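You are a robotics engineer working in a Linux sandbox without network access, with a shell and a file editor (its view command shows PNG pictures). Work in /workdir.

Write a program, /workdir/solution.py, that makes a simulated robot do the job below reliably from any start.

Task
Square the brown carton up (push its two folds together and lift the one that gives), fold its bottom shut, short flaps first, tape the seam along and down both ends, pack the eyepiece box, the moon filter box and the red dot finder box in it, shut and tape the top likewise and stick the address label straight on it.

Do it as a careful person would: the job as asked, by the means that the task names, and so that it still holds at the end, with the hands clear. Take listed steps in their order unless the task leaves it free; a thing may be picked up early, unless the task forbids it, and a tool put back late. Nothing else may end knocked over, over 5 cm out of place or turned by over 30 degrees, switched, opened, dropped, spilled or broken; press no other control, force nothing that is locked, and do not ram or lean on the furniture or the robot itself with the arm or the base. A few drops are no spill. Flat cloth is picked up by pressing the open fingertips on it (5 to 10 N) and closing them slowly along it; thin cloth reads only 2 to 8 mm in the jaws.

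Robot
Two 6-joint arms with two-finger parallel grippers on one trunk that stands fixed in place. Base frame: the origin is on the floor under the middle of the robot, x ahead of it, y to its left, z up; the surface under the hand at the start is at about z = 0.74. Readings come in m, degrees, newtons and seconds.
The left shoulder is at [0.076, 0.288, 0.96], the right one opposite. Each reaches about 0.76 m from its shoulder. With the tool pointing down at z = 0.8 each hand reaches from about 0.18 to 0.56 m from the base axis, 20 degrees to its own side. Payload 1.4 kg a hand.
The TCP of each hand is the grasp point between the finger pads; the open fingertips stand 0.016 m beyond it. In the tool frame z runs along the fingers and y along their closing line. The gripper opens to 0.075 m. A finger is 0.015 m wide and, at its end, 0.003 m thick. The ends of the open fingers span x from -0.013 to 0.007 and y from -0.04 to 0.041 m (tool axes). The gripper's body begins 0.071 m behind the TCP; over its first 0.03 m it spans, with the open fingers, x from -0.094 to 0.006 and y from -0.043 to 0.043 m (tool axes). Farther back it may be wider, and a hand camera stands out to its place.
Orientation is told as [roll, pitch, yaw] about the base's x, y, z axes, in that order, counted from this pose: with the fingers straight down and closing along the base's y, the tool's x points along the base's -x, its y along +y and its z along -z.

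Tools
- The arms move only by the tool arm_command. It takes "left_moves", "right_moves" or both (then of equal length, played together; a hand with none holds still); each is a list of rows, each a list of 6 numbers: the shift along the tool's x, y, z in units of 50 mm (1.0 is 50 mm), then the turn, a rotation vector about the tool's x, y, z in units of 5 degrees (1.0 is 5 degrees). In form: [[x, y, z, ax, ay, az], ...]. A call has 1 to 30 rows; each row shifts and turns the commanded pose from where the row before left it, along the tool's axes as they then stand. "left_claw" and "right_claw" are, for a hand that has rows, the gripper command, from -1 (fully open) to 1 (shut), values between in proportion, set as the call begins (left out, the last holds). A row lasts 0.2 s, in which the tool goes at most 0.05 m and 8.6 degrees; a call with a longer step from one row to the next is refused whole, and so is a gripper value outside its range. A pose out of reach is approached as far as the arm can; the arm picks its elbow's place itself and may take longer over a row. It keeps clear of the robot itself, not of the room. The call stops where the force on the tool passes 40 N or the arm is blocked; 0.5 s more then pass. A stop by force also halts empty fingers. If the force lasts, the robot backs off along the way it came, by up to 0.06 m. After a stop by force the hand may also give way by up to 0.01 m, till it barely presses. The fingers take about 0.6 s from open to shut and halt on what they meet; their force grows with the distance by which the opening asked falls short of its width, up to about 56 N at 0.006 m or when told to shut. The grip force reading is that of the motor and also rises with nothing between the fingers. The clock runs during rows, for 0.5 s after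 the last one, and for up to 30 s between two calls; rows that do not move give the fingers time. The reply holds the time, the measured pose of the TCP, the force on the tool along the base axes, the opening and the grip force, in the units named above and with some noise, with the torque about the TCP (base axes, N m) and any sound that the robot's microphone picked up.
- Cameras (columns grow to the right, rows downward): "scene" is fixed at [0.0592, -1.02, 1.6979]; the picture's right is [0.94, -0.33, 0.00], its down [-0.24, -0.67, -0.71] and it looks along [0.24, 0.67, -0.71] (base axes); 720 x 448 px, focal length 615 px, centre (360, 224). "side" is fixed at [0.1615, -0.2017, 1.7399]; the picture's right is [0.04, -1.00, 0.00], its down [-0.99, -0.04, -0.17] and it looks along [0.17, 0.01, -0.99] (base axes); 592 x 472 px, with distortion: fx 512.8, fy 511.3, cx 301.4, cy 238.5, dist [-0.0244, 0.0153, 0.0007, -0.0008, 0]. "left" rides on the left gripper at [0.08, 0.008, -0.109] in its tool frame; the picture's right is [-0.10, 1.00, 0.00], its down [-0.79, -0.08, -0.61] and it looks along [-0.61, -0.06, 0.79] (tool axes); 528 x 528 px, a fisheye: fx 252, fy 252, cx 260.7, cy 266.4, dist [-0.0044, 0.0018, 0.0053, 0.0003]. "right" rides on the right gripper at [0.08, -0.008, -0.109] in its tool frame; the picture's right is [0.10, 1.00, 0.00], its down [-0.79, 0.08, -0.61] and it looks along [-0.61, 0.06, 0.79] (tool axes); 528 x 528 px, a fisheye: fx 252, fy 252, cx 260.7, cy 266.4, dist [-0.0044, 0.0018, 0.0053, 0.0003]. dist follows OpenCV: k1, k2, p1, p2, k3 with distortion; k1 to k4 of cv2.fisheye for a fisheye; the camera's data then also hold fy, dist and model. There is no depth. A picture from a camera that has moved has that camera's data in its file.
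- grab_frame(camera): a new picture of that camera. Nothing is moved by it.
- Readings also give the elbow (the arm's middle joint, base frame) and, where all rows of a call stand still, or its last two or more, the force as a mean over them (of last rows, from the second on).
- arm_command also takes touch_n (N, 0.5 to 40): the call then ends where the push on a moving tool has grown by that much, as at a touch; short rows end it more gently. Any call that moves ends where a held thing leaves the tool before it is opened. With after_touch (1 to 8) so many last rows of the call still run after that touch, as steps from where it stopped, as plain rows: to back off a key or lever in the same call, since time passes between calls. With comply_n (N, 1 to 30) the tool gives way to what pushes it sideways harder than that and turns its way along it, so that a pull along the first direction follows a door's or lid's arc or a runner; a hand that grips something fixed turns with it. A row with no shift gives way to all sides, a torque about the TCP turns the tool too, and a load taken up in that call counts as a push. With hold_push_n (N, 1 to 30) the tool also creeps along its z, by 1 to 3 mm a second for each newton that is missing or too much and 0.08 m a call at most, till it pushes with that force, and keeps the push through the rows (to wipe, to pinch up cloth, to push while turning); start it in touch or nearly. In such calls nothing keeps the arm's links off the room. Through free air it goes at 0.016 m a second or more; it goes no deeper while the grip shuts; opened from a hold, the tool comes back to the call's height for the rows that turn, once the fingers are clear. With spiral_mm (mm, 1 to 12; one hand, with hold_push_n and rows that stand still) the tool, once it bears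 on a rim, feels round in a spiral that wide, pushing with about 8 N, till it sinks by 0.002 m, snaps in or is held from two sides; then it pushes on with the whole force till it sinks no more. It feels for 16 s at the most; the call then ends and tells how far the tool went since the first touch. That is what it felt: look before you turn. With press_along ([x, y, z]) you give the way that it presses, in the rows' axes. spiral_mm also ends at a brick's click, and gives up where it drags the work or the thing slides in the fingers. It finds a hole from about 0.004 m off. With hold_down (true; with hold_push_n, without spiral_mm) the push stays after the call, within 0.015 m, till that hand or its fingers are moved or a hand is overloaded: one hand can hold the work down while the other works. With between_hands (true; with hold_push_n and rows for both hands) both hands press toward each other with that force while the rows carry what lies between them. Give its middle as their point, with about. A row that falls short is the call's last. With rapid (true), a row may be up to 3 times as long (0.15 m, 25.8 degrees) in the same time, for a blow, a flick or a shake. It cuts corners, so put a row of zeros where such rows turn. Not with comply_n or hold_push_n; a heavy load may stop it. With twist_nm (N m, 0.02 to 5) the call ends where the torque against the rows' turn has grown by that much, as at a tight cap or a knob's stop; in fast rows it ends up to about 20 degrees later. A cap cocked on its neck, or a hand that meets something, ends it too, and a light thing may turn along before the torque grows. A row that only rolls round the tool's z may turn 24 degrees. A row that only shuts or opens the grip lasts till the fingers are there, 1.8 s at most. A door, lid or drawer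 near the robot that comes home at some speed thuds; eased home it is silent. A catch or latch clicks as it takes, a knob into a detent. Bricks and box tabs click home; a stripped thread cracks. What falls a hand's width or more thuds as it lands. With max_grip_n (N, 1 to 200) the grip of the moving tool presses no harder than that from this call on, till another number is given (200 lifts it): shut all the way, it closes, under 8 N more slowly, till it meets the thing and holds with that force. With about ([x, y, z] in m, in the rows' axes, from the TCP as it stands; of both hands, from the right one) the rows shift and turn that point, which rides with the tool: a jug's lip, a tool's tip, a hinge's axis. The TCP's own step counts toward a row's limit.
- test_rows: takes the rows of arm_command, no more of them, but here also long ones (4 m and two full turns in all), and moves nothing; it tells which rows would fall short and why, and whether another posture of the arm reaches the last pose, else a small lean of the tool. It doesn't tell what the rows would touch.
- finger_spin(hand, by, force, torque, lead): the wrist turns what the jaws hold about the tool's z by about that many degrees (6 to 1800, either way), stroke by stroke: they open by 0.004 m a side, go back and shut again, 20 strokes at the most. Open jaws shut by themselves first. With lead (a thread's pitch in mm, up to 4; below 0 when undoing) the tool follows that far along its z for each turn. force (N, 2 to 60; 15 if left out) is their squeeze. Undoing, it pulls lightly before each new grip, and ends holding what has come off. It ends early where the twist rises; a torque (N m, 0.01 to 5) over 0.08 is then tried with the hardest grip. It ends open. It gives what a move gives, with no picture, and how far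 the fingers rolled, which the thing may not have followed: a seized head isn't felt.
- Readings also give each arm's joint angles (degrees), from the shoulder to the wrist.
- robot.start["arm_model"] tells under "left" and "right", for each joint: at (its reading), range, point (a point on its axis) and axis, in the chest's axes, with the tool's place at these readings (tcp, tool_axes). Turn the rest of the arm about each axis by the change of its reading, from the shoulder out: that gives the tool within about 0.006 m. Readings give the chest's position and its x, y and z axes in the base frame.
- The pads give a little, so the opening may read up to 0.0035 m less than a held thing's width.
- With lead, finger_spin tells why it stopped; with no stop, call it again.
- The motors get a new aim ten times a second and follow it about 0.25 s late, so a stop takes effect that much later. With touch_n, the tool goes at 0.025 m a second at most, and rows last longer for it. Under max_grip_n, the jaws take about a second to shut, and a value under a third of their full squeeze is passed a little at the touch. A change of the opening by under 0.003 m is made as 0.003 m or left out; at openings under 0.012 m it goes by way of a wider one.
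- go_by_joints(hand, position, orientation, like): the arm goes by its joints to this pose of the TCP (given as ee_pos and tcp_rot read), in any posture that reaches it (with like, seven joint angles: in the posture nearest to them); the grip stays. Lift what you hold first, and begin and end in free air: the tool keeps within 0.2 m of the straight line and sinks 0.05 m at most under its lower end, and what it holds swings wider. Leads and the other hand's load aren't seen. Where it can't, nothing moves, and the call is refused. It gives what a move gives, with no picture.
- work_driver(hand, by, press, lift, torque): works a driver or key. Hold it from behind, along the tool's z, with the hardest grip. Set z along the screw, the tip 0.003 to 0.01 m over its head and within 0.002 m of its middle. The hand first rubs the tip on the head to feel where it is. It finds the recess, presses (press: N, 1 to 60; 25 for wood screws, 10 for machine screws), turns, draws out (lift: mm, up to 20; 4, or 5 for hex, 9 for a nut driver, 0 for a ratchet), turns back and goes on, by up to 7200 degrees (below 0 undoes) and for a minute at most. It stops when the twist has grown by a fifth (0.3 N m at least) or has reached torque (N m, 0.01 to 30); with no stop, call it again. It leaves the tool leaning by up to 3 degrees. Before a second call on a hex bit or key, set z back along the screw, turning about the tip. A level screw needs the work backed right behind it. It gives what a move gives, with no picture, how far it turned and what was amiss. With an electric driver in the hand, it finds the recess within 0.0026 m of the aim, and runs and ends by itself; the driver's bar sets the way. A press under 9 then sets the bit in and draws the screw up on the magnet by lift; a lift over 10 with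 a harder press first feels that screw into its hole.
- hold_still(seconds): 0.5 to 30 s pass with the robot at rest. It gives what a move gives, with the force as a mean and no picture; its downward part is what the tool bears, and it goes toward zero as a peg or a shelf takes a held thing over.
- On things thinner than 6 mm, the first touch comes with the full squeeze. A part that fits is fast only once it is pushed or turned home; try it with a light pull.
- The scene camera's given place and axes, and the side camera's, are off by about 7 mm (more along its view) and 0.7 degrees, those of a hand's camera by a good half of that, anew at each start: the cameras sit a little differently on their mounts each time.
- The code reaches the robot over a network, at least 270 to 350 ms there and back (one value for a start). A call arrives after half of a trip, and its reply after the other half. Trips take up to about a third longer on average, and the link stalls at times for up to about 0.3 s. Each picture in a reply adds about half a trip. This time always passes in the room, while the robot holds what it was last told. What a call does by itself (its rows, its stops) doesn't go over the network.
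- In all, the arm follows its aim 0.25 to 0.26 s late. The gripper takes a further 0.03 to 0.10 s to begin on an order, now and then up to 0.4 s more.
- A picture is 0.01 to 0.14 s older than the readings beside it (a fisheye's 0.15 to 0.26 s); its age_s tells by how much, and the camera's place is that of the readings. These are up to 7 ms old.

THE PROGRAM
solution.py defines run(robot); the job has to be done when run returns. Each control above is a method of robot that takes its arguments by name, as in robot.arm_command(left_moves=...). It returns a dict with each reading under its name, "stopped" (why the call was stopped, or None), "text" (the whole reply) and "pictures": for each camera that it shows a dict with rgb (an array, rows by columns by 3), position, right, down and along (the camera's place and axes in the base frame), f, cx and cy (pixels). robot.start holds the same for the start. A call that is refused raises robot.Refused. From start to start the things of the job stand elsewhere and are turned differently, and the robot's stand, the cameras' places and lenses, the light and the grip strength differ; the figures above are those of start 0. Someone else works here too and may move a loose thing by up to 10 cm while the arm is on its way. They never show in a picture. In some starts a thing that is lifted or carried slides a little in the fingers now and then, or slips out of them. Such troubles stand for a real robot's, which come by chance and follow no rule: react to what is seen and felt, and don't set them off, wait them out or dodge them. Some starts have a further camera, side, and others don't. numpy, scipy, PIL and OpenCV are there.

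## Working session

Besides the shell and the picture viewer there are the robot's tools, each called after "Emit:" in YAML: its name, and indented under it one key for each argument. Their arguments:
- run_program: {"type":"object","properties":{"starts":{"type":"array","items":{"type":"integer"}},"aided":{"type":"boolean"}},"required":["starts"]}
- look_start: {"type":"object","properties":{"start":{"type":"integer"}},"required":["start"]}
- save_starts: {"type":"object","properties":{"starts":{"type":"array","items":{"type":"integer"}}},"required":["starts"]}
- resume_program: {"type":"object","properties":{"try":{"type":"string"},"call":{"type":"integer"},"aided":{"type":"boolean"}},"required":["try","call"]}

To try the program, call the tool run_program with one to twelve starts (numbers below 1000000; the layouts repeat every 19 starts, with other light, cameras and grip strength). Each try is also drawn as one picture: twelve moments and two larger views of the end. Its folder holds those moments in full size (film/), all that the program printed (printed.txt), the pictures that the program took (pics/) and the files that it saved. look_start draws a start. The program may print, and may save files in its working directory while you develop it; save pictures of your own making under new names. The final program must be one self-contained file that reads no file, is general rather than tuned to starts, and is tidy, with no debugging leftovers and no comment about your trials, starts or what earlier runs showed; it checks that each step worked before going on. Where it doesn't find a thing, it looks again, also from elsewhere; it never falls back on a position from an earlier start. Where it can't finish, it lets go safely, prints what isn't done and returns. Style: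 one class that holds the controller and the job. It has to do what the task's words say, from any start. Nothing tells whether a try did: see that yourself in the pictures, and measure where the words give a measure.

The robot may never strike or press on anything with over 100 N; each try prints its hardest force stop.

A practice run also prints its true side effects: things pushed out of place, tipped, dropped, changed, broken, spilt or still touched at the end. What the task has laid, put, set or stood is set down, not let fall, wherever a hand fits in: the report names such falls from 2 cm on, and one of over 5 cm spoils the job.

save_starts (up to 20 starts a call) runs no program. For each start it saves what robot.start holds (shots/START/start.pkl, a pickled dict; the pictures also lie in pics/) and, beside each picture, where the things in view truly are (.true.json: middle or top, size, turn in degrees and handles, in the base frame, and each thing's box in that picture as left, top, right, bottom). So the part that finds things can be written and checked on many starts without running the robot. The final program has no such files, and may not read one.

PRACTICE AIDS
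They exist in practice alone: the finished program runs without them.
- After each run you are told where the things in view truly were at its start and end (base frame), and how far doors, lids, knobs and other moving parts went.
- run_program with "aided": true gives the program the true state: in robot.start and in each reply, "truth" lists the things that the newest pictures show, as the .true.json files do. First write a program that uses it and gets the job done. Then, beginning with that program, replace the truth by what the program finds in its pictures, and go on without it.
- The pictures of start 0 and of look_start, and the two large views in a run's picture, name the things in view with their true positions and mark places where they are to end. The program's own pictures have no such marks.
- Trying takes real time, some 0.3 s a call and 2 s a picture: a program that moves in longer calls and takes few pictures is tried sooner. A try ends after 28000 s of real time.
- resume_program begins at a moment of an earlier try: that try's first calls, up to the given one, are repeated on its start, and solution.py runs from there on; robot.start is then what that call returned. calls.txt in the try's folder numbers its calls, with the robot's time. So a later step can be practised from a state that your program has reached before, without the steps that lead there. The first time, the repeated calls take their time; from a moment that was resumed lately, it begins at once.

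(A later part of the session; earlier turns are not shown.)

```bash
cd /workdir && cat src/f_control.py
```

```text
# ---------------------------------------------------------------- the controller and the job

FAST, STEADY, GENTLE = 0.24, 0.09, 0.045
FLEX = vec(0.18, 0.07, 0.05, 0.07, 0.25, 0.2)  # By this share of its lag a loaded joint stays behind its reading.
JOINT_FRICTION = np.radians([0.22, 0.55, 0.55, 0.45, 0.4, 0.4])
SURVEY = (((0.33, 0.2, 1.02), (0, -10, 0)), ((0.42, 0.25, 0.96), (0, 0, 0)), ((0.4, 0.15, 1.0), (-40, -20, 0)),
          ((0.38, 0.1, 1.0), (-30, -15, 20)), ((0.4, 0.1, 1.0), (-85, -45, 0)))
SIDES = {LEFT: vec(-0.3, 1, 1.1), RIGHT: vec(0.1, -1, 1.1)}
OTHER_SIDES = {LEFT: vec(-0.6, 0.5, 1.3), RIGHT: vec(-0.7, -0.6, 1.2)}
ABOVE = {LEFT: Z, RIGHT: SIDES[RIGHT]}

Load = namedtuple("Load", "name hand origin opening")


class Unfinished(Exception):
    """A step that could not be done."""


class Job:
    def __init__(self, robot):
        self.robot, self.reading = robot, robot.start
        self.calibration = Calibration()
        self.hands = {name: Hand(name, self.calibration, OPEN) for name in HANDS}
        self.aim = {name: self.read_joints(name) for name in HANDS}
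        self.play = {name: np.zeros(6) for name in HANDS}
        self.things = {name: Thing(parts, (0.15, 0.41, TABLE)) for name, parts in (("table", table_parts), ("wall", wall_parts))}
        self.sounds, self.astray, self.load, self.gun_home, self.packed = "", set(), None, None, []
        self.begun, self.failed, self.best_stations = (), (), {}
        self.scene_eye = vec(*robot.start["pictures"]["scene"]["position"])

    # ------------------------------------------------------------ moving

    def call(self, control, **arguments):
        try:
            reply = getattr(self.robot, control)(**arguments)
        except self.robot.Refused as refusal:
            raise Unfinished(f"the robot refused {control}: {refusal}") from refusal
        self.reading, self.sounds = {**self.reading, **reply}, self.sounds + reply.get("heard", "")
        return reply

    def read_joints(self, name):
        axes = Rotation.from_euler("xyz", self.reading[f"{name}_tcp_rot"], degrees=True).as_matrix() @ TOOL_DOWN
        return inverse(name, vec(*self.reading[f"{name}_ee_pos"]), axes)

    def joints(self, name):
        return self.read_joints(name) + self.calibration.offsets(name)

    def arm(self, name):
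        return forward(name, self.joints(name))

    def spheres(self, name):
        return self.hands[name].spheres(self.joints(name))

    def boxes(self, *but):
        return TRUNK + [box for name, thing in self.things.items() if name not in but for box in thing.boxes]

    def move(self, paths, speed=FAST, rest=0, **options):
        """Leads the tools straight from one set of joint angles to the next. Returns whether nothing stopped them."""
        if not all(np.isfinite(path).all() for path in paths.values()):
            raise Unfinished("a place is out of reach")
        poses, aims = {}, {}
        for name, path in paths.items():
            aims[name] = [self.aim[name]]
            for order in self.hands[name].order(np.array(path)):
                change = order - aims[name][-1] + self.play[name]
                self.play[name] = np.clip(self.play[name] + 2 * change, -JOINT_FRICTION, JOINT_FRICTION)
                aims[name].append(order + self.play[name])
            poses[name] = forward(name, np.array(aims[name]))
        spin = min(42, 15 + 150 * speed)
        times = np.max([np.maximum(norm(np.diff(arm.tcp, axis=0)) / speed, apart(arm.axes[1:], arm.axes[:-1]) / spin)
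                        for arm in poses.values()], 0)
        times = np.r_[0, np.cumsum(times + 1e-6)]
        ticks = np.r_[np.linspace(0, times[-1], int(times[-1] / 0.2) + 2), [times[-1]] * rest]
        rows = {}
        for name, arm in poses.items():
            tcp, axes = interp1d(times, arm.tcp, axis=0)(ticks), Slerp(times, Rotation.from_matrix(arm.axes))(ticks)
            rows[name] = np.hstack([axes[:-1].inv().apply(np.diff(tcp, axis=0)) / 0.05,
                                    (axes[:-1].inv() * axes[1:]).as_rotvec(degrees=True) / 5])
            self.aim[name] = aims[name][-1]
        for first in range(0, len(ticks) - 1, 30):
            moves = {f"{name}_moves": rows[name][first:first + 30].tolist() for name in paths}
            claws = {f"{name}_claw": 1 if self.hands[name].held else 1 - 2 * self.hands[name].width / OPEN for name in paths}
            reply = self.call("arm_command", **moves, **claws, **options)
            ended = reply["stopped"] or "out of reach" in reply["text"]
            if ended:
                self.astray.update(HANDS if reply["stopped"] else paths)
                self.aim.update({name: self.read_joints(name) for name in (HANDS if reply["stopped"] else paths)})
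            self.check_hold()
            if ended:
                return False
        return True

    def check_hold(self):
        """Ends the step if the load has slipped out of the fingers, and notes that it lies somewhere below them."""
        if self.load and self.reading[f"{self.load.hand}_grip_width"] < self.hands[self.load.hand].width - 0.008:
            (name, hand, origin, opening), self.load = self.load, None
            arm = self.arm(hand)
            self.things[name] = origin.changed(slice(2), (arm.tcp + arm.axes @ self.hands[hand].held.centre)[:2])
            self.hands[hand] = self.hands[hand].set(opening)
            raise Unfinished(f"the {name} slipped out of the fingers")

    def routes(self, goals):
        """Moves that bring the hands to their goals through free air: together if they can, else one by one."""
        boxes = self.boxes()
        for care, order in itertools.product(((0.025, 0.2), (0.008, 0.22), (0.008, 0.4)), itertools.permutations(goals)):
            now, paths = {name: self.joints(name) for name in HANDS}, {}
            for name in order:
                other = OTHER[name]
                path = route(self.hands[name], now[name], goals[name], boxes, self.hands[other].spheres(now[other]), *care)
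                if path is None:
                    break
                paths[name], now[name] = resampled(path, 30), goals[name]
            else:
                if len(paths) == 2:
                    gaps = between_spheres(*(self.hands[name].spheres(path) for name, path in paths.items())).min(1)
                    if gaps.min() > min(0.03, gaps[0] - 0.003, gaps[-1] - 0.003):
                        return [paths]
                return [{name: path} for name, path in paths.items()]
        raise Unfinished("no free way was found for the hands")

    def travel(self, goals, rest=0):
        for _ in range(3):
            if all(self.move({name: path[1:] for name, path in paths.items()}, rest=rest) for paths in self.routes(goals)):
                for name in self.astray & set(goals):  # After a stop the commanded pose is known only roughly.
                    self.astray.remove(name)
                    aim = forward(name, self.aim[name])
                    angles = Rotation.from_matrix(aim.axes @ TOOL_DOWN).as_euler("xyz", degrees=True)
                    self.call("go_by_joints", hand=name, position=aim.tcp.tolist(), orientation=angles.tolist())
                return
        raise Unfinished("the hands were stopped on their way")

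    def plan(self, *reaches, but=(), beside=False):
        """Plans the reaches among all things but the named ones and, if asked, beside the other hand as it stands."""
        parked = [self.spheres(OTHER[reaches[0].hand.name])] if beside else []
        for reach in reaches:
            reach.prefer(self.joints(reach.hand.name))
            reach.shun(self.failed)
        return plan(reaches, self.boxes(*but), parked)

    def approach(self, reaches, rest=0):
        """Brings the hands of planned reaches to their first steps."""
        if any(reach.axes is None for reach in reaches):
            raise Unfinished("the hands cannot get at the work")
        self.hands.update({reach.hand.name: reach.hand for reach in reaches})
        self.travel({reach.hand.name: reach.joints(reach.steps[0])[0] for reach in reaches}, rest)

    def begin(self, *reaches):
        """Begins a piece of work, and keeps its reaches in mind in case it fails."""
        self.begun = reaches
        self.approach(reaches)

    def where(self, reach, step, flex=0):
        """Where the point is that the hand is to bring to the step."""
        name = reach.hand.name
        arm = forward(name, self.joints(name) - flex * (self.aim[name] - self.read_joints(name)))
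        return arm.tcp + reach.working_point(step, arm.axes)

    def follow(self, steps, speed=GENTLE, gain=0.0, rest=0, **options):
        """Takes each reach through its steps; with a gain, makes up for that share of the miss from then on."""
        done = self.move({reach.hand.name: [reach.joints(step)[1] for step in path] for reach, path in steps.items()},
                         speed, rest, **options)
        for reach, path in steps.items():
            reach.bias = np.clip(reach.bias + np.dot(gain, path[-1].point - self.where(reach, path[-1])), -0.03, 0.03)
        return done

    def close_in(self, steps, speed=GENTLE, within=0.0025):
        """Brings each reach to its step in free air and returns the largest miss that is left."""
        for _ in range(3):
            self.follow({reach: [step] for reach, step in steps.items()}, speed, gain=0.8)
            miss = max(norm(step.point - self.where(reach, step)) for reach, step in steps.items())
            if miss < within:
                break
        return miss

    def settle(self, steps, speed=GENTLE):
        if self.close_in(steps, speed) > 0.02:
            raise Unfinished("a hand did not get to its place")

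    def feel(self, steps, speed=0.035):
        """Presses on each step's place and, along the force, takes where the hand comes to rest for that place."""
        self.follow({reach: [step] for reach, step in steps.items()}, speed)
        for reach, step in steps.items():
            way = unit(step.force)
            reach.bias = reach.bias + way * dot(self.where(reach, step) - step.point - reach.bias, way)

    def withdraw(self, shifts, speed=0.12):
        """Shifts hands from where they are, with no push left in them, and says whether they got there."""
        goals = {name: inverse(name, self.arm(name).tcp + shift, self.arm(name).axes) for name, shift in shifts.items()}
        paths = {name: [goal] for name, goal in goals.items() if np.isfinite(goal).all()}
        return bool(paths) and (self.move(paths, speed) or self.move(paths, speed)) and len(paths) == len(goals)

    def carry_on(self, reaches, first, last=None, speed=GENTLE, **options):
        return self.follow({reach: reach.steps[first:last] for reach in reaches}, speed, **options)

    # ------------------------------------------------------------ looking

    def view(self, camera):
        picture = self.call("grab_frame", camera=camera)["pictures"][camera]
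        view = View(camera, picture, self.read_joints(camera) if camera in HANDS else None)
        view.readings = {name: (self.hands[name], self.read_joints(name)) for name in HANDS}
        return view

    def sight(self, views):
        sight = Sight(views, self.calibration)
        for view in sight.views:
            spheres = [hand.spheres(joints + self.calibration.offsets(name)) for name, (hand, joints) in view.readings.items()]
            view.mask(*(np.concatenate(column) for column in zip(*spheres)))
        return sight

    def face(self, target, sides, away):
        """Turns the hands' cameras to the target, as nearly as can be from the given sides."""
        at, reaches = vec(0.04, 0, away), []
        for name, side in sides.items():
            toward = ANY @ unit(vec(0.08, 0, -0.109) - at)
            reaches.append(Reach(self.hands[name], [Step(target)], ANY, 12 * (1 - toward @ unit(side)), at, 0.03))
            reaches[-1].prefer(self.joints(name))
        line = Rotation.align_vectors([self.scene_eye - target], [X])[0].as_matrix()
        parked = [self.spheres(name) for name in HANDS if name not in sides]
        for clear in ([Box(target + 0.3 * line[:, 0], vec(0.3, 0.04, 0.04), line)], []):
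            if plan(reaches, self.boxes() + clear, parked) < FEASIBLE:
                self.approach(reaches, rest=1)
                return

    def look(self, target, sides=SIDES, away=0.21):
        self.face(target, sides, away)
        return self.glance(sides)

    def glance(self, names=HANDS):
        return self.sight([self.view(camera) for camera in (*names, "scene")])

    def find_things(self, sight):
        """Each thing as the pictures show it, with the share of its outline that was found."""
        found = {name: self.find_box(sight, name) for name in GOODS}
        red = sight.spot("red", 0.03, (0.15, -0.7, 0.79), (0.7, -0.25, 0.79))
        for name, guess, spans in (
                ("board", Thing(solid, found["moon filter box"][0].centre * (X + Y) + (TABLE + BOARD[2] / 2) * Z,
                                found["eyepiece box"][0].yaw, shape=BOARD), (0.016, 0.016, 10)),
                ("gun", Thing(gun_parts, (red[0] + 0.03, red[1], TABLE + 0.029), colour="red"), (0.11, 0.06, 30)),
                ("feeder", Thing(feeder_parts, (0.55, 0.18, TABLE + 0.075), -90, colour="white"), (0.15, 0.18, 45)),
                ("sign", Thing(sign_parts, (0.65, -0.15, TABLE), colour="white"), (0.15, 0.2, 0)),
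                ("carton", Thing(carton_parts, (0.42, -0.2, GROUND + 0.0026), -80, 0, 90, [2] + [0] * 8), (0.15, 0.15, 30))):
            found[name] = sight.locate([guess], spans, others=[box for thing, _ in found.values() for box in thing.boxes])
        return found

    @staticmethod
    def find_box(sight, name):
        size, colour = GOODS[name]
        z = TABLE + BOARD[2] + size[2] / 2
        place = sight.spot(colour, 0.02, (0.15, -0.15, z), (0.65, 0.5, z))
        return sight.locate([Thing(solid, place, shape=size, colour=colour)], (0.016, 0.016, 90), count=2)

    def find_table(self, sight):
        """Finds the table's front edge and its end at the wall, which lie at about the same distances from the card."""
        table = Thing(table_parts, self.things["sign"].centre + vec(-0.385, 0.64, 0))
        for index in (0, 1):
            table = sight.scan(table, index, table.state[index] + np.arange(-0.06, 0.06, 0.004), self.boxes("table", "wall"))
        self.things.update(table=table, wall=Thing(wall_parts, table.centre))

    def survey(self):
        """Looks at the table from several places, finds all things and calibrates the arms by what they saw."""
        for shift in (ZERO, vec(-0.04, 0.03, 0.04)):
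            views = []
            for position, (yaw, pitch, roll) in SURVEY:
                self.travel({name: inverse(name, (position + shift) * vec(1, side, 1) + 0.07 * (side - 1) * Y,
                                           turn(Z, side * yaw) @ turn(Y, pitch) @ turn(X, side * roll) @ TOOL_DOWN)
                             for name, side in SIDE.items()}, rest=1)
                views += [self.view(name) for name in HANDS]
            for name in HANDS:
                self.calibration.learn_mounting([view for view in views if view.name == name])
            sight = self.sight(views + [self.view("scene")])
            sight.tie()
            found = self.find_things(sight)
            things, scores = sight.fit([thing for thing, _ in found.values()], [ON_TABLE] * len(found),
                                       reaches=(8, 6, 4, 3, 2, 2), keep=True)
            if min(scores) > 0.4:
                sight.teach(self.calibration)
                self.things.update(zip(found, things))
                self.find_table(sight)
                return
        raise Unfinished("not all things were found on the table")

    def find_carton(self, sight, guesses, spans, scans):
        others, lies, opened = self.boxes("carton", "table"), guesses[0].state[5] > 0, len(guesses) > 1 or guesses[0].state[CORNER] > 15
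        spread = np.r_[ON_TABLE + (0, 0, 0.005 * (lies and opened), 0), 0, 0, 5 * opened, [0 if lies else 3] * 8]
        carton, score = sight.locate(guesses, spans, spread, others, 5 if len(guesses) > 1 else 2)
        if scans:
            for index, values in scans:
                carton = sight.scan(carton, index, values, others)
            (carton,), (score,) = sight.fit([carton], [spread], others)
        if lies:
            corner = np.clip(carton.state[CORNER], 2, 135)
            carton = carton.changed([2, CORNER], (GROUND + WIDTH / 2 * sin(corner), corner))
        return carton, score

    def track(self, *guesses, scans=(), instead=None, sides=SIDES, away=0.21):
        """Finds the carton near one of the guesses, or else as it is instead; scans holds (index, values) for unsure angles."""
        self.carton = guesses[0]
        for sides, least, turned in ((sides, 0.46, 35), (OTHER_SIDES, 0.38, 90)):
            sight, fits = self.look(self.carton.centre + 0.03 * Z, sides, away), []
            for spans in ((0.035, 0.035, 10), (0.14, 0.14, turned)):
                fits += [self.find_carton(sight, guesses, spans, scans)] + [self.find_carton(sight, [each], spans, ()) for each in [instead] if each]
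                carton, score = max(fits, key=lambda pair: pair[1])
                if score > 0.5:
                    break
            if score > least:
                self.carton = carton
                return sight
        raise Unfinished("the carton was lost from sight")

    def look_around(self, sight, name, spread):
        """Places for a loose thing anywhere around its last one, each with its score."""
        thing, others = self.things[name], self.boxes(name, "table")
        for guess in resting(thing, GOODS[name][0]) if name in GOODS else [thing]:
            found, score = sight.locate([guess], (0.13, 0.13, 90), spread, others, 5)
            if name not in GOODS:
                yield found, score
            elif (distance(found.centre * (X + Y) + TABLE * Z, self.things["board"].boxes) < 0.002) == (guess.centre[2] - guess.state[8] / 2 > GROUND):
                yield found, score - 0.05 * (guess.state[8] > GOODS[name][0][2])

    def find(self, name, hand):
        """Finds a loose thing anew: near where it was, or else anywhere around."""
        for sides, least in (({hand: SIDES[hand]}, 0.42), (OTHER_SIDES, 0.33), (ABOVE, 0.3)):
            thing, spread = self.things[name], ON_TABLE + (0, 0, 0.004 * (name in GOODS and len(sides) > 1), 0)
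            sight = self.look(thing.centre, sides, 0.17)
            fits = [sight.locate([thing], (0.028, 0.028, 25), spread, self.boxes(name, "table"))]
            if fits[0][1] < 0.6:
                fits += self.look_around(sight, name, spread)
            found, score = max(fits, key=lambda pair: pair[1])
            if score > least:
                self.things[name] = found
                if len(sides) > 1 or norm(found.centre - thing.centre) < 0.03:
                    return
        raise Unfinished(f"the {name} was lost from sight")

    def aim_at(self, name, reach):
        """Looks at a thing from the first step of the reach, and fits the reach to where its hand sees the thing."""
        self.settle({reach: reach.steps[0]})
        thing, sight, others = self.things[name], self.glance([reach.hand.name]), self.boxes(name, "table")
        found, score = sight.locate([thing], (0.014, 0.014, 6), others=others, count=2)
        if score < 0.45:
            found, score = max((found, score), sight.locate([thing], (0.11, 0.11, 20), others=others), key=lambda pair: pair[1])
        if score < 0.3 or norm(found.centre - thing.centre) > 0.025 or abs(found.yaw - thing.yaw) > 12:
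            raise Unfinished(f"the {name} is no longer where it was")
        reach.move_with(thing, found)
        return found

    @property
    def carton(self):
        return self.things["carton"]

    @carton.setter
    def carton(self, carton):
        self.things["carton"] = carton
```

```bash
cd /workdir && cat src/c_vision.py
```

```text
# ---------------------------------------------------------------- pictures

COLOURS = {"blue": (200, 245, 0.35), "green": (100, 170, 0.3), "orange": (16, 29, 0.7), "red": (-15, 14, 0.5)}
FAINT_EDGE, AREA = 0.025, 0.3
ON_TABLE = vec(0.01, 0.01, 0, 5)


def sample(image, pixels):
    flat = np.float32(pixels).reshape(-1, 2)
    grid = np.vstack([flat, np.zeros((-len(flat) % 512 + 512, 2), np.float32)]).reshape(-1, 512, 2)
    values = cv2.remap(image, grid, None, cv2.INTER_LINEAR).reshape(-1, *image.shape[2:])
    return values[:len(flat)].reshape(pixels.shape[:-1] + image.shape[2:])


def blur(image, sigma):
    return cv2.GaussianBlur(image, (0, 0), sigma)


def gradients(image):
    return [cv2.Sobel(image, -1, dx, 1 - dx, ksize=3, scale=1 / 8).reshape(*image.shape[:2], -1) for dx in (1, 0)]


class View:
    """A picture and its camera, whose true pose differs from the given one by a shift and a rotation vector."""

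    def __init__(self, name, picture, joints):
        self.name, self.rgb, self.joints = name, picture["rgb"], joints
        self.fisheye = picture.get("model") == "fisheye"
        self.lens = vec(*picture.get("dist", [0] * 5))
        self.focus = vec(picture["f"], picture.get("fy", picture["f"]))
        self.middle = vec(picture["cx"], picture["cy"])
        self.given_eye = vec(*picture["position"])
        self.given_axes = Rotation.from_matrix(np.column_stack([picture[k] for k in ("right", "down", "along")]))
        self.error = np.zeros(6)
        self.gradient = gradients(blur(np.log(np.float32(self.rgb) + 15), 0.7))
        self.hsv = cv2.cvtColor(blur(np.float32(self.rgb) / 255, 0.7), cv2.COLOR_RGB2HSV)
        self.free, self.fields = None, {}

    @property
    def eye(self):
        return self.given_eye + self.error[:3]

    @property
    def axes(self):
        return (Rotation.from_rotvec(self.error[3:]) * self.given_axes).as_matrix()

    def nudged(self, step):
        other = copy.copy(self)
        other.error = self.error + step
        return other

    def project(self, points):
        x, y, z = np.moveaxis((points - self.eye.astype(points.dtype)) @ self.axes.astype(points.dtype), -1, 0)
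        k = self.lens.astype(points.dtype)
        if self.fisheye:
            radius = np.hypot(x, y) + 1e-9
            angle = np.arctan2(radius, z)
            scale = angle * np.polyval([k[3], k[2], k[1], k[0], 1], angle * angle) / radius
            x, y = x * scale, y * scale
        else:
            x, y = x / np.maximum(z, 0.01), y / np.maximum(z, 0.01)
            square = np.minimum(x * x + y * y, 2)
            scale = np.polyval([k[4], k[1], k[0], 1], square) + 2 * k[2] * y + 2 * k[3] * x
            x, y = x * scale + k[3] * square, y * scale + k[2] * square
        return np.stack([x, y], -1) * self.focus.astype(points.dtype) + self.middle.astype(points.dtype)

    def rays(self, pixels):
        """Directions, in the camera's own axes, that fall on the pixels."""
        guess = (pixels - self.middle) / self.focus
        for _ in range(6):
            angle = norm(guess)[:, None] if self.fisheye else np.arctan(norm(guess))[:, None]
            rays = np.hstack([unit(guess) * np.sin(angle), np.cos(angle)])
            guess = guess + (pixels - self.project(self.eye + rays @ self.axes.T)) / self.focus
        return rays

    def mask(self, centres, radii):
        """Marks the pixels that are neither outside the lens's circle nor covered by the spheres."""
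        self.free = np.zeros(self.rgb.shape[:2], np.uint8)
        self.free[4:-4, 4:-4] = 1
        if self.fisheye:
            self.free[norm(np.moveaxis(np.indices(self.free.shape)[::-1], 0, -1) - self.middle) > 1.07 * self.focus[0]] = 0
        far = norm(centres - self.eye)
        shown = (far > radii + 0.025) & ((centres - self.eye) @ self.axes[:, 2] > 0.1 * far)
        for (u, v), size in zip(self.project(centres[shown]), radii[shown] / far[shown] * self.focus[0]):
            cv2.circle(self.free, (int(u), int(v)), int(1.1 * size + 7), 0, -1)

    def sees(self, points, boxes=()):
        seen = sample(self.free, self.project(points)) > 0
        seen[seen] = ~hidden(points[seen], self.eye, boxes)
        return seen

    def sees_edges(self, edges, boxes):
        facing = dot(edges[:, 2:], (self.eye - edges[:, 0])[:, None]).max(1) > 0
        facing[facing] = self.sees(edges[facing, 0], boxes)
        return facing

    def coloured(self, colour):
        if colour not in self.fields:
            hue, saturation, value = np.moveaxis(self.hsv, -1, 0)
            if colour == "white":
                mask = (saturation < 0.27) & (value > 0.6 * np.percentile(value, 98))
            else:
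                low, high, least = COLOURS[colour]
                mask = ((hue - low) % 360 < high - low) & (saturation > least) & (value > 0.08)
            self.fields[colour] = cv2.morphologyEx(np.float32(mask), cv2.MORPH_CLOSE, np.ones((5, 5), np.uint8))
        return self.fields[colour]

    def crossings(self, points, ways):
        """Pixels of edge points and the directions across their edges."""
        pixels = self.project(points)
        return pixels, unit(self.project(points + 0.002 * ways) - pixels)[..., ::-1] * np.float32((1, -1))

    def edge_fit(self, points, ways, colour, sigma):
        """How well the picture's edges, smeared by sigma pixels, run through the points along their ways."""
        if (colour, sigma) not in self.fields:
            across, down = gradients(0.3 * blur(self.coloured(colour), 1)) if colour else self.gradient
            weight = self.free / ((across ** 2 + down ** 2).sum(2) + 2 * FAINT_EDGE ** 2)
            field = np.dstack([(across ** 2 - down ** 2).sum(2) * weight, 2 * (across * down).sum(2) * weight])
            self.fields[colour, sigma] = (blur(field, sigma) - blur(field, 3 * sigma)) * sigma
        pixels, normals = self.crossings(points, ways)
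        field = sample(self.fields[colour, sigma], pixels)
        nx, ny = normals[..., 0], normals[..., 1]
        return field[..., 0] * (nx * nx - ny * ny) + field[..., 1] * 2 * nx * ny

    def nearest_edges(self, pixels, normals, reach):
        """Offset along each normal to the likeliest edge within reach, and its strength from 0 to 1."""
        offsets = np.arange(-reach - 1, reach + 1.1, 0.5 if reach < 4 else 1.0)
        tangents = normals[:, ::-1] * vec(1, -1)
        spots = (pixels[:, None, None] + offsets[:, None, None] * normals[:, None, None]
                 + vec(-3, 0, 3)[:, None] * tangents[:, None, None])
        gx, gy = (sample(image, spots) for image in self.gradient)
        nx, ny = np.float32(normals.T)[..., None, None, None]
        steep = np.maximum(norm((gx * nx + gy * ny).mean(2)) - 0.7 * norm(gx * ny - gy * nx).mean(2), 0)
        steep *= sample(self.free, spots[:, :, 1])
        before, here, after = steep[:, :-2], steep[:, 1:-1], steep[:, 2:]
        strength = ((here >= before) & (here > after)) * here ** 2 / (here ** 2 + FAINT_EDGE ** 2)
        strength *= np.exp(-0.5 * (offsets[1:-1] / (0.6 * reach)) ** 2)
        vertex = 0.5 * (before - after) / np.minimum(before - 2 * here + after, -1e-9) * (offsets[1] - offsets[0])
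        best = np.arange(len(pixels)), strength.argmax(1)
        return offsets[1:-1][best[1]] + np.clip(vertex[best], -1, 1), strength[best]


class Calibration:
    """For each arm the joints' offsets and the camera's mounting error, then the fixed camera's error."""

    FIRST = {LEFT: 0, RIGHT: 12, "scene": 24}

    def __init__(self):
        arm = np.r_[np.radians([1.5, 3, 3, 3.5, 2, 3]), [0.003, 0.003, 0.004], np.radians([0.35] * 3)]
        self.mean = np.zeros(30)
        self.spread = np.diag(np.r_[arm, arm, [0.007] * 3, np.radians([0.6] * 3)] ** 2)
        for hand in HANDS:  # Amid the workspace the offsets turn the tool but hardly shift it.
            arm, effect = forward(hand, inverse(hand, vec(0.3, 0.15 * SIDE[hand], 0.93), TOOL_DOWN)), np.zeros((3, 30))
            effect[:, self.FIRST[hand]:][:, :6] = levers(arm, arm.tcp).T
            self.update(effect, np.zeros(3), 0.003 ** 2 * np.eye(3))

    def offsets(self, hand):
        return self.mean[self.FIRST[hand]:][:6]

    def effect(self, view):
        """How the view's error depends on the calibration."""
        rows, first = np.zeros((6, 30)), self.FIRST[view.name]
        if view.name in HANDS:
            arm = forward(view.name, view.joints)
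            rows[:, first:first + 6] = np.hstack([levers(arm, view.given_eye), arm.spindles]).T
            rows[:, first + 6:first + 12] = np.kron(np.eye(2), arm.axes)
        else:
            rows[:, first:] = np.eye(6)
        return rows

    def update(self, effect, observed, noise):
        gain = self.spread @ effect.T @ np.linalg.inv(effect @ self.spread @ effect.T + noise)
        self.mean = self.mean + gain @ (observed - effect @ self.mean)
        self.spread = self.spread - gain @ effect @ self.spread

    def learn_mounting(self, views):
        """Finds the open fingertips, which stay dark in all pictures of one hand's camera."""
        view = views[0].nudged(-views[0].error)
        arm = forward(view.name, view.joints)
        brightest = np.max([each.hsv[..., 2] for each in views], 0)
        mounting = self.effect(view) * (np.arange(30) % 12 >= 6)
        for side in (-1, 1):
            tip = arm.tcp + arm.axes @ vec(0.007, side * (OPEN / 2 + 0.0015), TIP)
            expected = view.project(tip)
            u, v = expected.astype(int) - 28
            patch = cv2.resize(brightest[v:v + 72, u:u + 56], None, fx=4, fy=4, interpolation=cv2.INTER_CUBIC)
            dark = patch < (np.percentile(patch, 5) + np.percentile(patch[:80], 15)) / 2
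            labels = cv2.connectedComponents(np.uint8(dark))[1]
            rows, columns = np.nonzero(labels == np.argmax(np.bincount(labels[-1], dark[-1])))
            found = vec(u + columns[rows < rows.min() + 8].mean() / 4 - 0.4, v + rows.min() / 4 - 1.2)
            if norm(found - expected) < 24:
                slopes = np.column_stack([view.nudged(step).project(tip) - expected for step in 1e-5 * np.eye(6)]) / 1e-5
                self.update(slopes @ mounting, found - expected, 0.7 ** 2 * np.eye(2))


class Sight:
    """Pictures of one unchanged scene, and what is known about their cameras' errors."""

    def __init__(self, views, calibration):
        self.views = views
        self.effect = np.vstack([calibration.effect(view) for view in views])
        slack = [np.r_[[0.0015] * 3, [0.005] * 3] * (1 if view.name in HANDS else 0.2) for view in views]
        self.slack = np.diag(np.concatenate(slack) ** 2)
        self.certainty = np.linalg.inv(self.effect @ calibration.spread @ self.effect.T + self.slack)
        self.errors = self.effect @ calibration.mean
        self.views = self.with_errors(self.errors)

    def with_errors(self, errors):
        return [view.nudged(error - view.error) for view, error in zip(self.views, errors.reshape(-1, 6))]

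    def teach(self, calibration):
        calibration.update(self.effect, self.errors, self.slack)

    @staticmethod
    def solve(certainty, drift, slopes, misses, weights, scale):
        """One robust Gauss-Newton step; drift is how far the unknowns already are from their prior."""
        step = np.zeros(len(drift))
        for _ in range(4):
            weighted = slopes.T * (weights / (1 + ((misses - slopes @ step) / scale) ** 2) ** 2)
            total = weighted @ slopes + certainty
            step = np.linalg.solve(total, weighted @ misses - certainty @ drift)
        return step, total

    def tie(self):
        """Turns the views so that the rays to the same features meet."""
        finder, features, pairs = cv2.SIFT_create(900, contrastThreshold=0.015), [], []
        for view in self.views:
            points, looks = finder.detectAndCompute(cv2.cvtColor(view.rgb, cv2.COLOR_RGB2GRAY),
                                                    cv2.erode(view.free, np.ones((7, 7), np.uint8)))
            pixels = vec(*[point.pt for point in points]) - 0.25
            features.append((pixels, view.rays(pixels), np.sqrt(looks / looks.sum(1, keepdims=True))))
        for (i, a), (j, b) in itertools.combinations(enumerate(features), 2):
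            unlike = 1 - a[2] @ b[2].T
            match, two = unlike.argmin(1), np.partition(unlike, 1, axis=1)[:, :2]
            good = (two[:, 0] < 0.6 * two[:, 1]) & (unlike.argmin(0)[match] == np.arange(len(match)))
            good &= norm(a[0] - b[0][match]) > 5
            if good.any() and norm(self.views[i].eye - self.views[j].eye) > 0.05:
                pairs.append((i, j, a[1][good], b[1][match[good]]))

        def skew(first, second, first_rays, second_rays):
            base, a, b = unit(second.eye - first.eye), first_rays @ first.axes.T, second_rays @ second.axes.T
            return 250 * dot(cross(base, a), b) / np.sqrt(2 - (a @ base) ** 2 - (b @ base) ** 2)

        errors, steps = self.errors, 1e-6 * np.eye(6)
        for scale in (16, 10, 6, 3, 1.5, 1.5):
            views, slopes, misses, weights = self.with_errors(errors), [], [], []
            for i, j, *rays in pairs:
                miss = skew(views[i], views[j], *rays)
                slope = np.zeros((len(miss), len(views), 6))
                slope[:, i] = np.transpose([skew(views[i].nudged(step), views[j], *rays) - miss for step in steps])
                slope[:, j] = np.transpose([skew(views[i], views[j].nudged(step), *rays) - miss for step in steps])
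                slopes.append(slope.reshape(len(miss), -1) / 1e-6)
                misses.append(-miss)
                weights.append(np.full(len(miss), 1 / scale ** 2 / (1 + len(miss) / 20)))
            step, total = self.solve(self.certainty, errors - self.errors, np.vstack(slopes), np.concatenate(misses),
                                     np.concatenate(weights), scale)
            errors = errors + step
        self.errors, self.certainty, self.views = errors, total, self.with_errors(errors)

    def share(self, points, colour, boxes=()):
        """The share of the sightings of the points in which they have the colour."""
        seen = [sample(view.coloured(colour), view.project(points[view.sees(points, boxes)])) for view in self.views]
        return np.concatenate(seen + [[0]]).mean()

    def redder(self, points, beside, normal):
        """By how much all points of a face are redder than those beside them, in the view that shows that best."""
        contrasts = [0.0]
        for view in self.views:
            if unit(view.eye - points[0]) @ normal > 0.15 and view.sees(np.vstack([points, beside])).all():
                inner, outer = (np.log(sample(view.rgb, view.project(each)) + 10.0) @ vec(1, 0, -1) for each in (points, beside))
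                contrasts.append(inner.min() - np.median(outer))
        return max(contrasts)

    def spot(self, colour, radius, low, high):
        """The place within the bounds that has the colour, that far around, in the most views."""
        grid = np.mgrid[tuple(slice(a, b + 1e-6, 0.008) for a, b in zip(low, high))].reshape(3, -1).T
        votes, voters = 0, 0.5
        for view in self.views:
            pixels = view.project(grid)
            size = radius * view.focus[0] / np.clip(norm((vec(*low) + high) / 2 - view.eye), 0.3, 2)
            free = sample(view.free, pixels)
            votes, voters = votes + free * sample(blur(view.coloured(colour), 0.6 * size), pixels), voters + free
        return grid[np.argmax(votes / voters)]

    def scan(self, thing, index, values, others=()):
        """The thing with that one of the values in its state which fits the edges best."""
        def agreement(guess):
            edges, total = outline.of(guess), 0
            for view in self.views:
                seen = edges[view.sees_edges(edges, guess.boxes + list(others))]
                total += view.edge_fit(seen[:, 0], seen[:, 1], None, 2).sum()
            return total

        outline = Outline(thing, 0.012)
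        return max((thing.changed(index, value) for value in values), key=agreement)

    def search(self, thing, spans, others=(), count=3):
        """Likely places of the thing within (x, y, yaw) of where it is, each after its score."""
        size = max(norm(box.centre - thing.centre) + norm(box.half) for box in thing.boxes)
        edges = Outline(thing, np.clip(size / 8, 0.008, 0.05)).of(thing)
        *shifts, yaws = (np.linspace(-span, span, 2 * int(np.ceil(span / step)) + 1)
                         for span, step in zip(spans, (0.007, 0.007, np.degrees(0.009 / size))))
        shifts = np.float32([(x, y, 0) for x, y in itertools.product(*shifts)])
        scores = np.zeros((len(yaws), len(shifts)))
        nearest = sorted(self.views, key=lambda view: -view.sees(edges[:, 0]).mean() / norm(thing.centre - view.eye))[:5]
        for row, yaw in zip(scores, yaws):
            twist, turned = turn(Z, yaw), thing.changed(3, thing.yaw + yaw)
            moved = edges @ twist.T
            moved[:, 0] += thing.centre - twist @ thing.centre
            for view in nearest:
                seen = np.float32(moved[view.sees_edges(moved, turned.boxes + list(others))])
                sigma = max(1.5, round(0.0045 * view.focus[0] / norm(thing.centre - view.eye)))
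                row += view.edge_fit(seen[:, 0] + shifts[:, None], seen[:, 1], thing.colour, sigma).sum(1)
                if thing.colour and len(seen):
                    face = np.float32(turned.face[view.sees(turned.face, turned.boxes + list(others))])
                    row += AREA * len(seen) / (len(face) + 5) * sample(view.coloured(thing.colour), view.project(face + shifts[:, None])).sum(1)
        found = []
        for _ in range(count):
            i, j = np.unravel_index(scores.argmax(), scores.shape)
            found.append((scores[i, j], thing.changed(slice(4), np.r_[thing.centre + shifts[j], thing.yaw + yaws[i]])))
            scores[np.ix_(np.radians(abs(yaws - yaws[i])) * size < 0.02, norm(shifts - shifts[j]) < 0.015)] = -np.inf
        return found

    def fit(self, things, spreads, others=(), reaches=(7, 5, 4, 3, 2), keep=False):
        """Fits things and cameras to the edges. Returns the things and how much of each one's outline was found."""
        outlines = [Outline(thing, 0.009) for thing in things]
        free = [np.flatnonzero(spread) for spread in spreads]
        firsts = np.cumsum([len(self.errors)] + [len(indices) for indices in free])
        prior = np.concatenate([self.errors] + [thing.state[indices] for thing, indices in zip(things, free)])
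        certainty = np.diag(np.concatenate([0 * self.errors] + [vec(*s)[i] ** -2 for s, i in zip(spreads, free)]))
        certainty[:firsts[0], :firsts[0]] = self.certainty
        unknowns = prior
        for reach in reaches:
            views = self.with_errors(unknowns[:firsts[0]])
            boxes = [box for thing in things for box in thing.boxes] + list(others)
            slopes, misses, weights, scores = [], [], [], []
            for thing, outline, indices, first in zip(things, outlines, free, firsts):
                edges, found = outline.of(thing), [[0] * 10]
                moved = [outline.of(thing.changed(i, thing.state[i] + 1e-5))[:, 0] for i in indices]
                for k, view in enumerate(views):
                    seen = view.sees_edges(edges, boxes)
                    if seen.sum() < 5:
                        continue
                    points = edges[seen, 0]
                    pixels, normals = view.crossings(points, edges[seen, 1])
                    zoom = np.clip(view.focus[0] / np.median(norm(points - view.eye)) / 800, 1, 2.2)
                    miss, strength = view.nearest_edges(pixels, normals, round(reach * zoom))
                    slope = np.zeros((len(points), len(prior)))
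                    for column, step in enumerate(1e-5 * np.eye(6), 6 * k):
                        slope[:, column] = dot(view.nudged(step).project(points) - pixels, normals) / 1e-5
                    for column, places in enumerate(moved, first):
                        slope[:, column] = dot(view.project(places[seen]) - pixels, normals) / 1e-5
                    slopes.append(slope / zoom)
                    misses.append(miss / zoom)
                    weights.append(strength * 0.3)
                    found.append(strength)
                scores.append(np.concatenate(found).mean())
            if not slopes:
                return things, scores
            step, total = self.solve(certainty, unknowns - prior, np.vstack(slopes), np.concatenate(misses),
                                     np.concatenate(weights), reach / 2.5)
            unknowns = unknowns + step
            things = [thing.changed(i, unknowns[first:][:len(i)]) for thing, i, first in zip(things, free, firsts)]
        if keep:
            self.errors = unknowns[:firsts[0]]
            self.certainty = np.linalg.inv(np.linalg.inv(total)[:firsts[0], :firsts[0]])
            self.views = self.with_errors(self.errors)
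        return things, scores

    def locate(self, guesses, spans, spread=ON_TABLE, others=(), count=3):
        """The best fit of a thing within (x, y, yaw) of one of the guesses, and its score."""
        likely = sorted((pair for guess in guesses for pair in self.search(guess, spans, others, count)), key=lambda pair: -pair[0])
        found = []
        for _, guess in likely[:count]:
            (thing,), (score,) = self.fit([guess], [spread], others)
            if thing.colour:
                score *= min(1, 0.2 + self.share(thing.face, thing.colour, thing.boxes + list(others)))
            found.append((thing, score))
        return max(found, key=lambda pair: pair[1])
```

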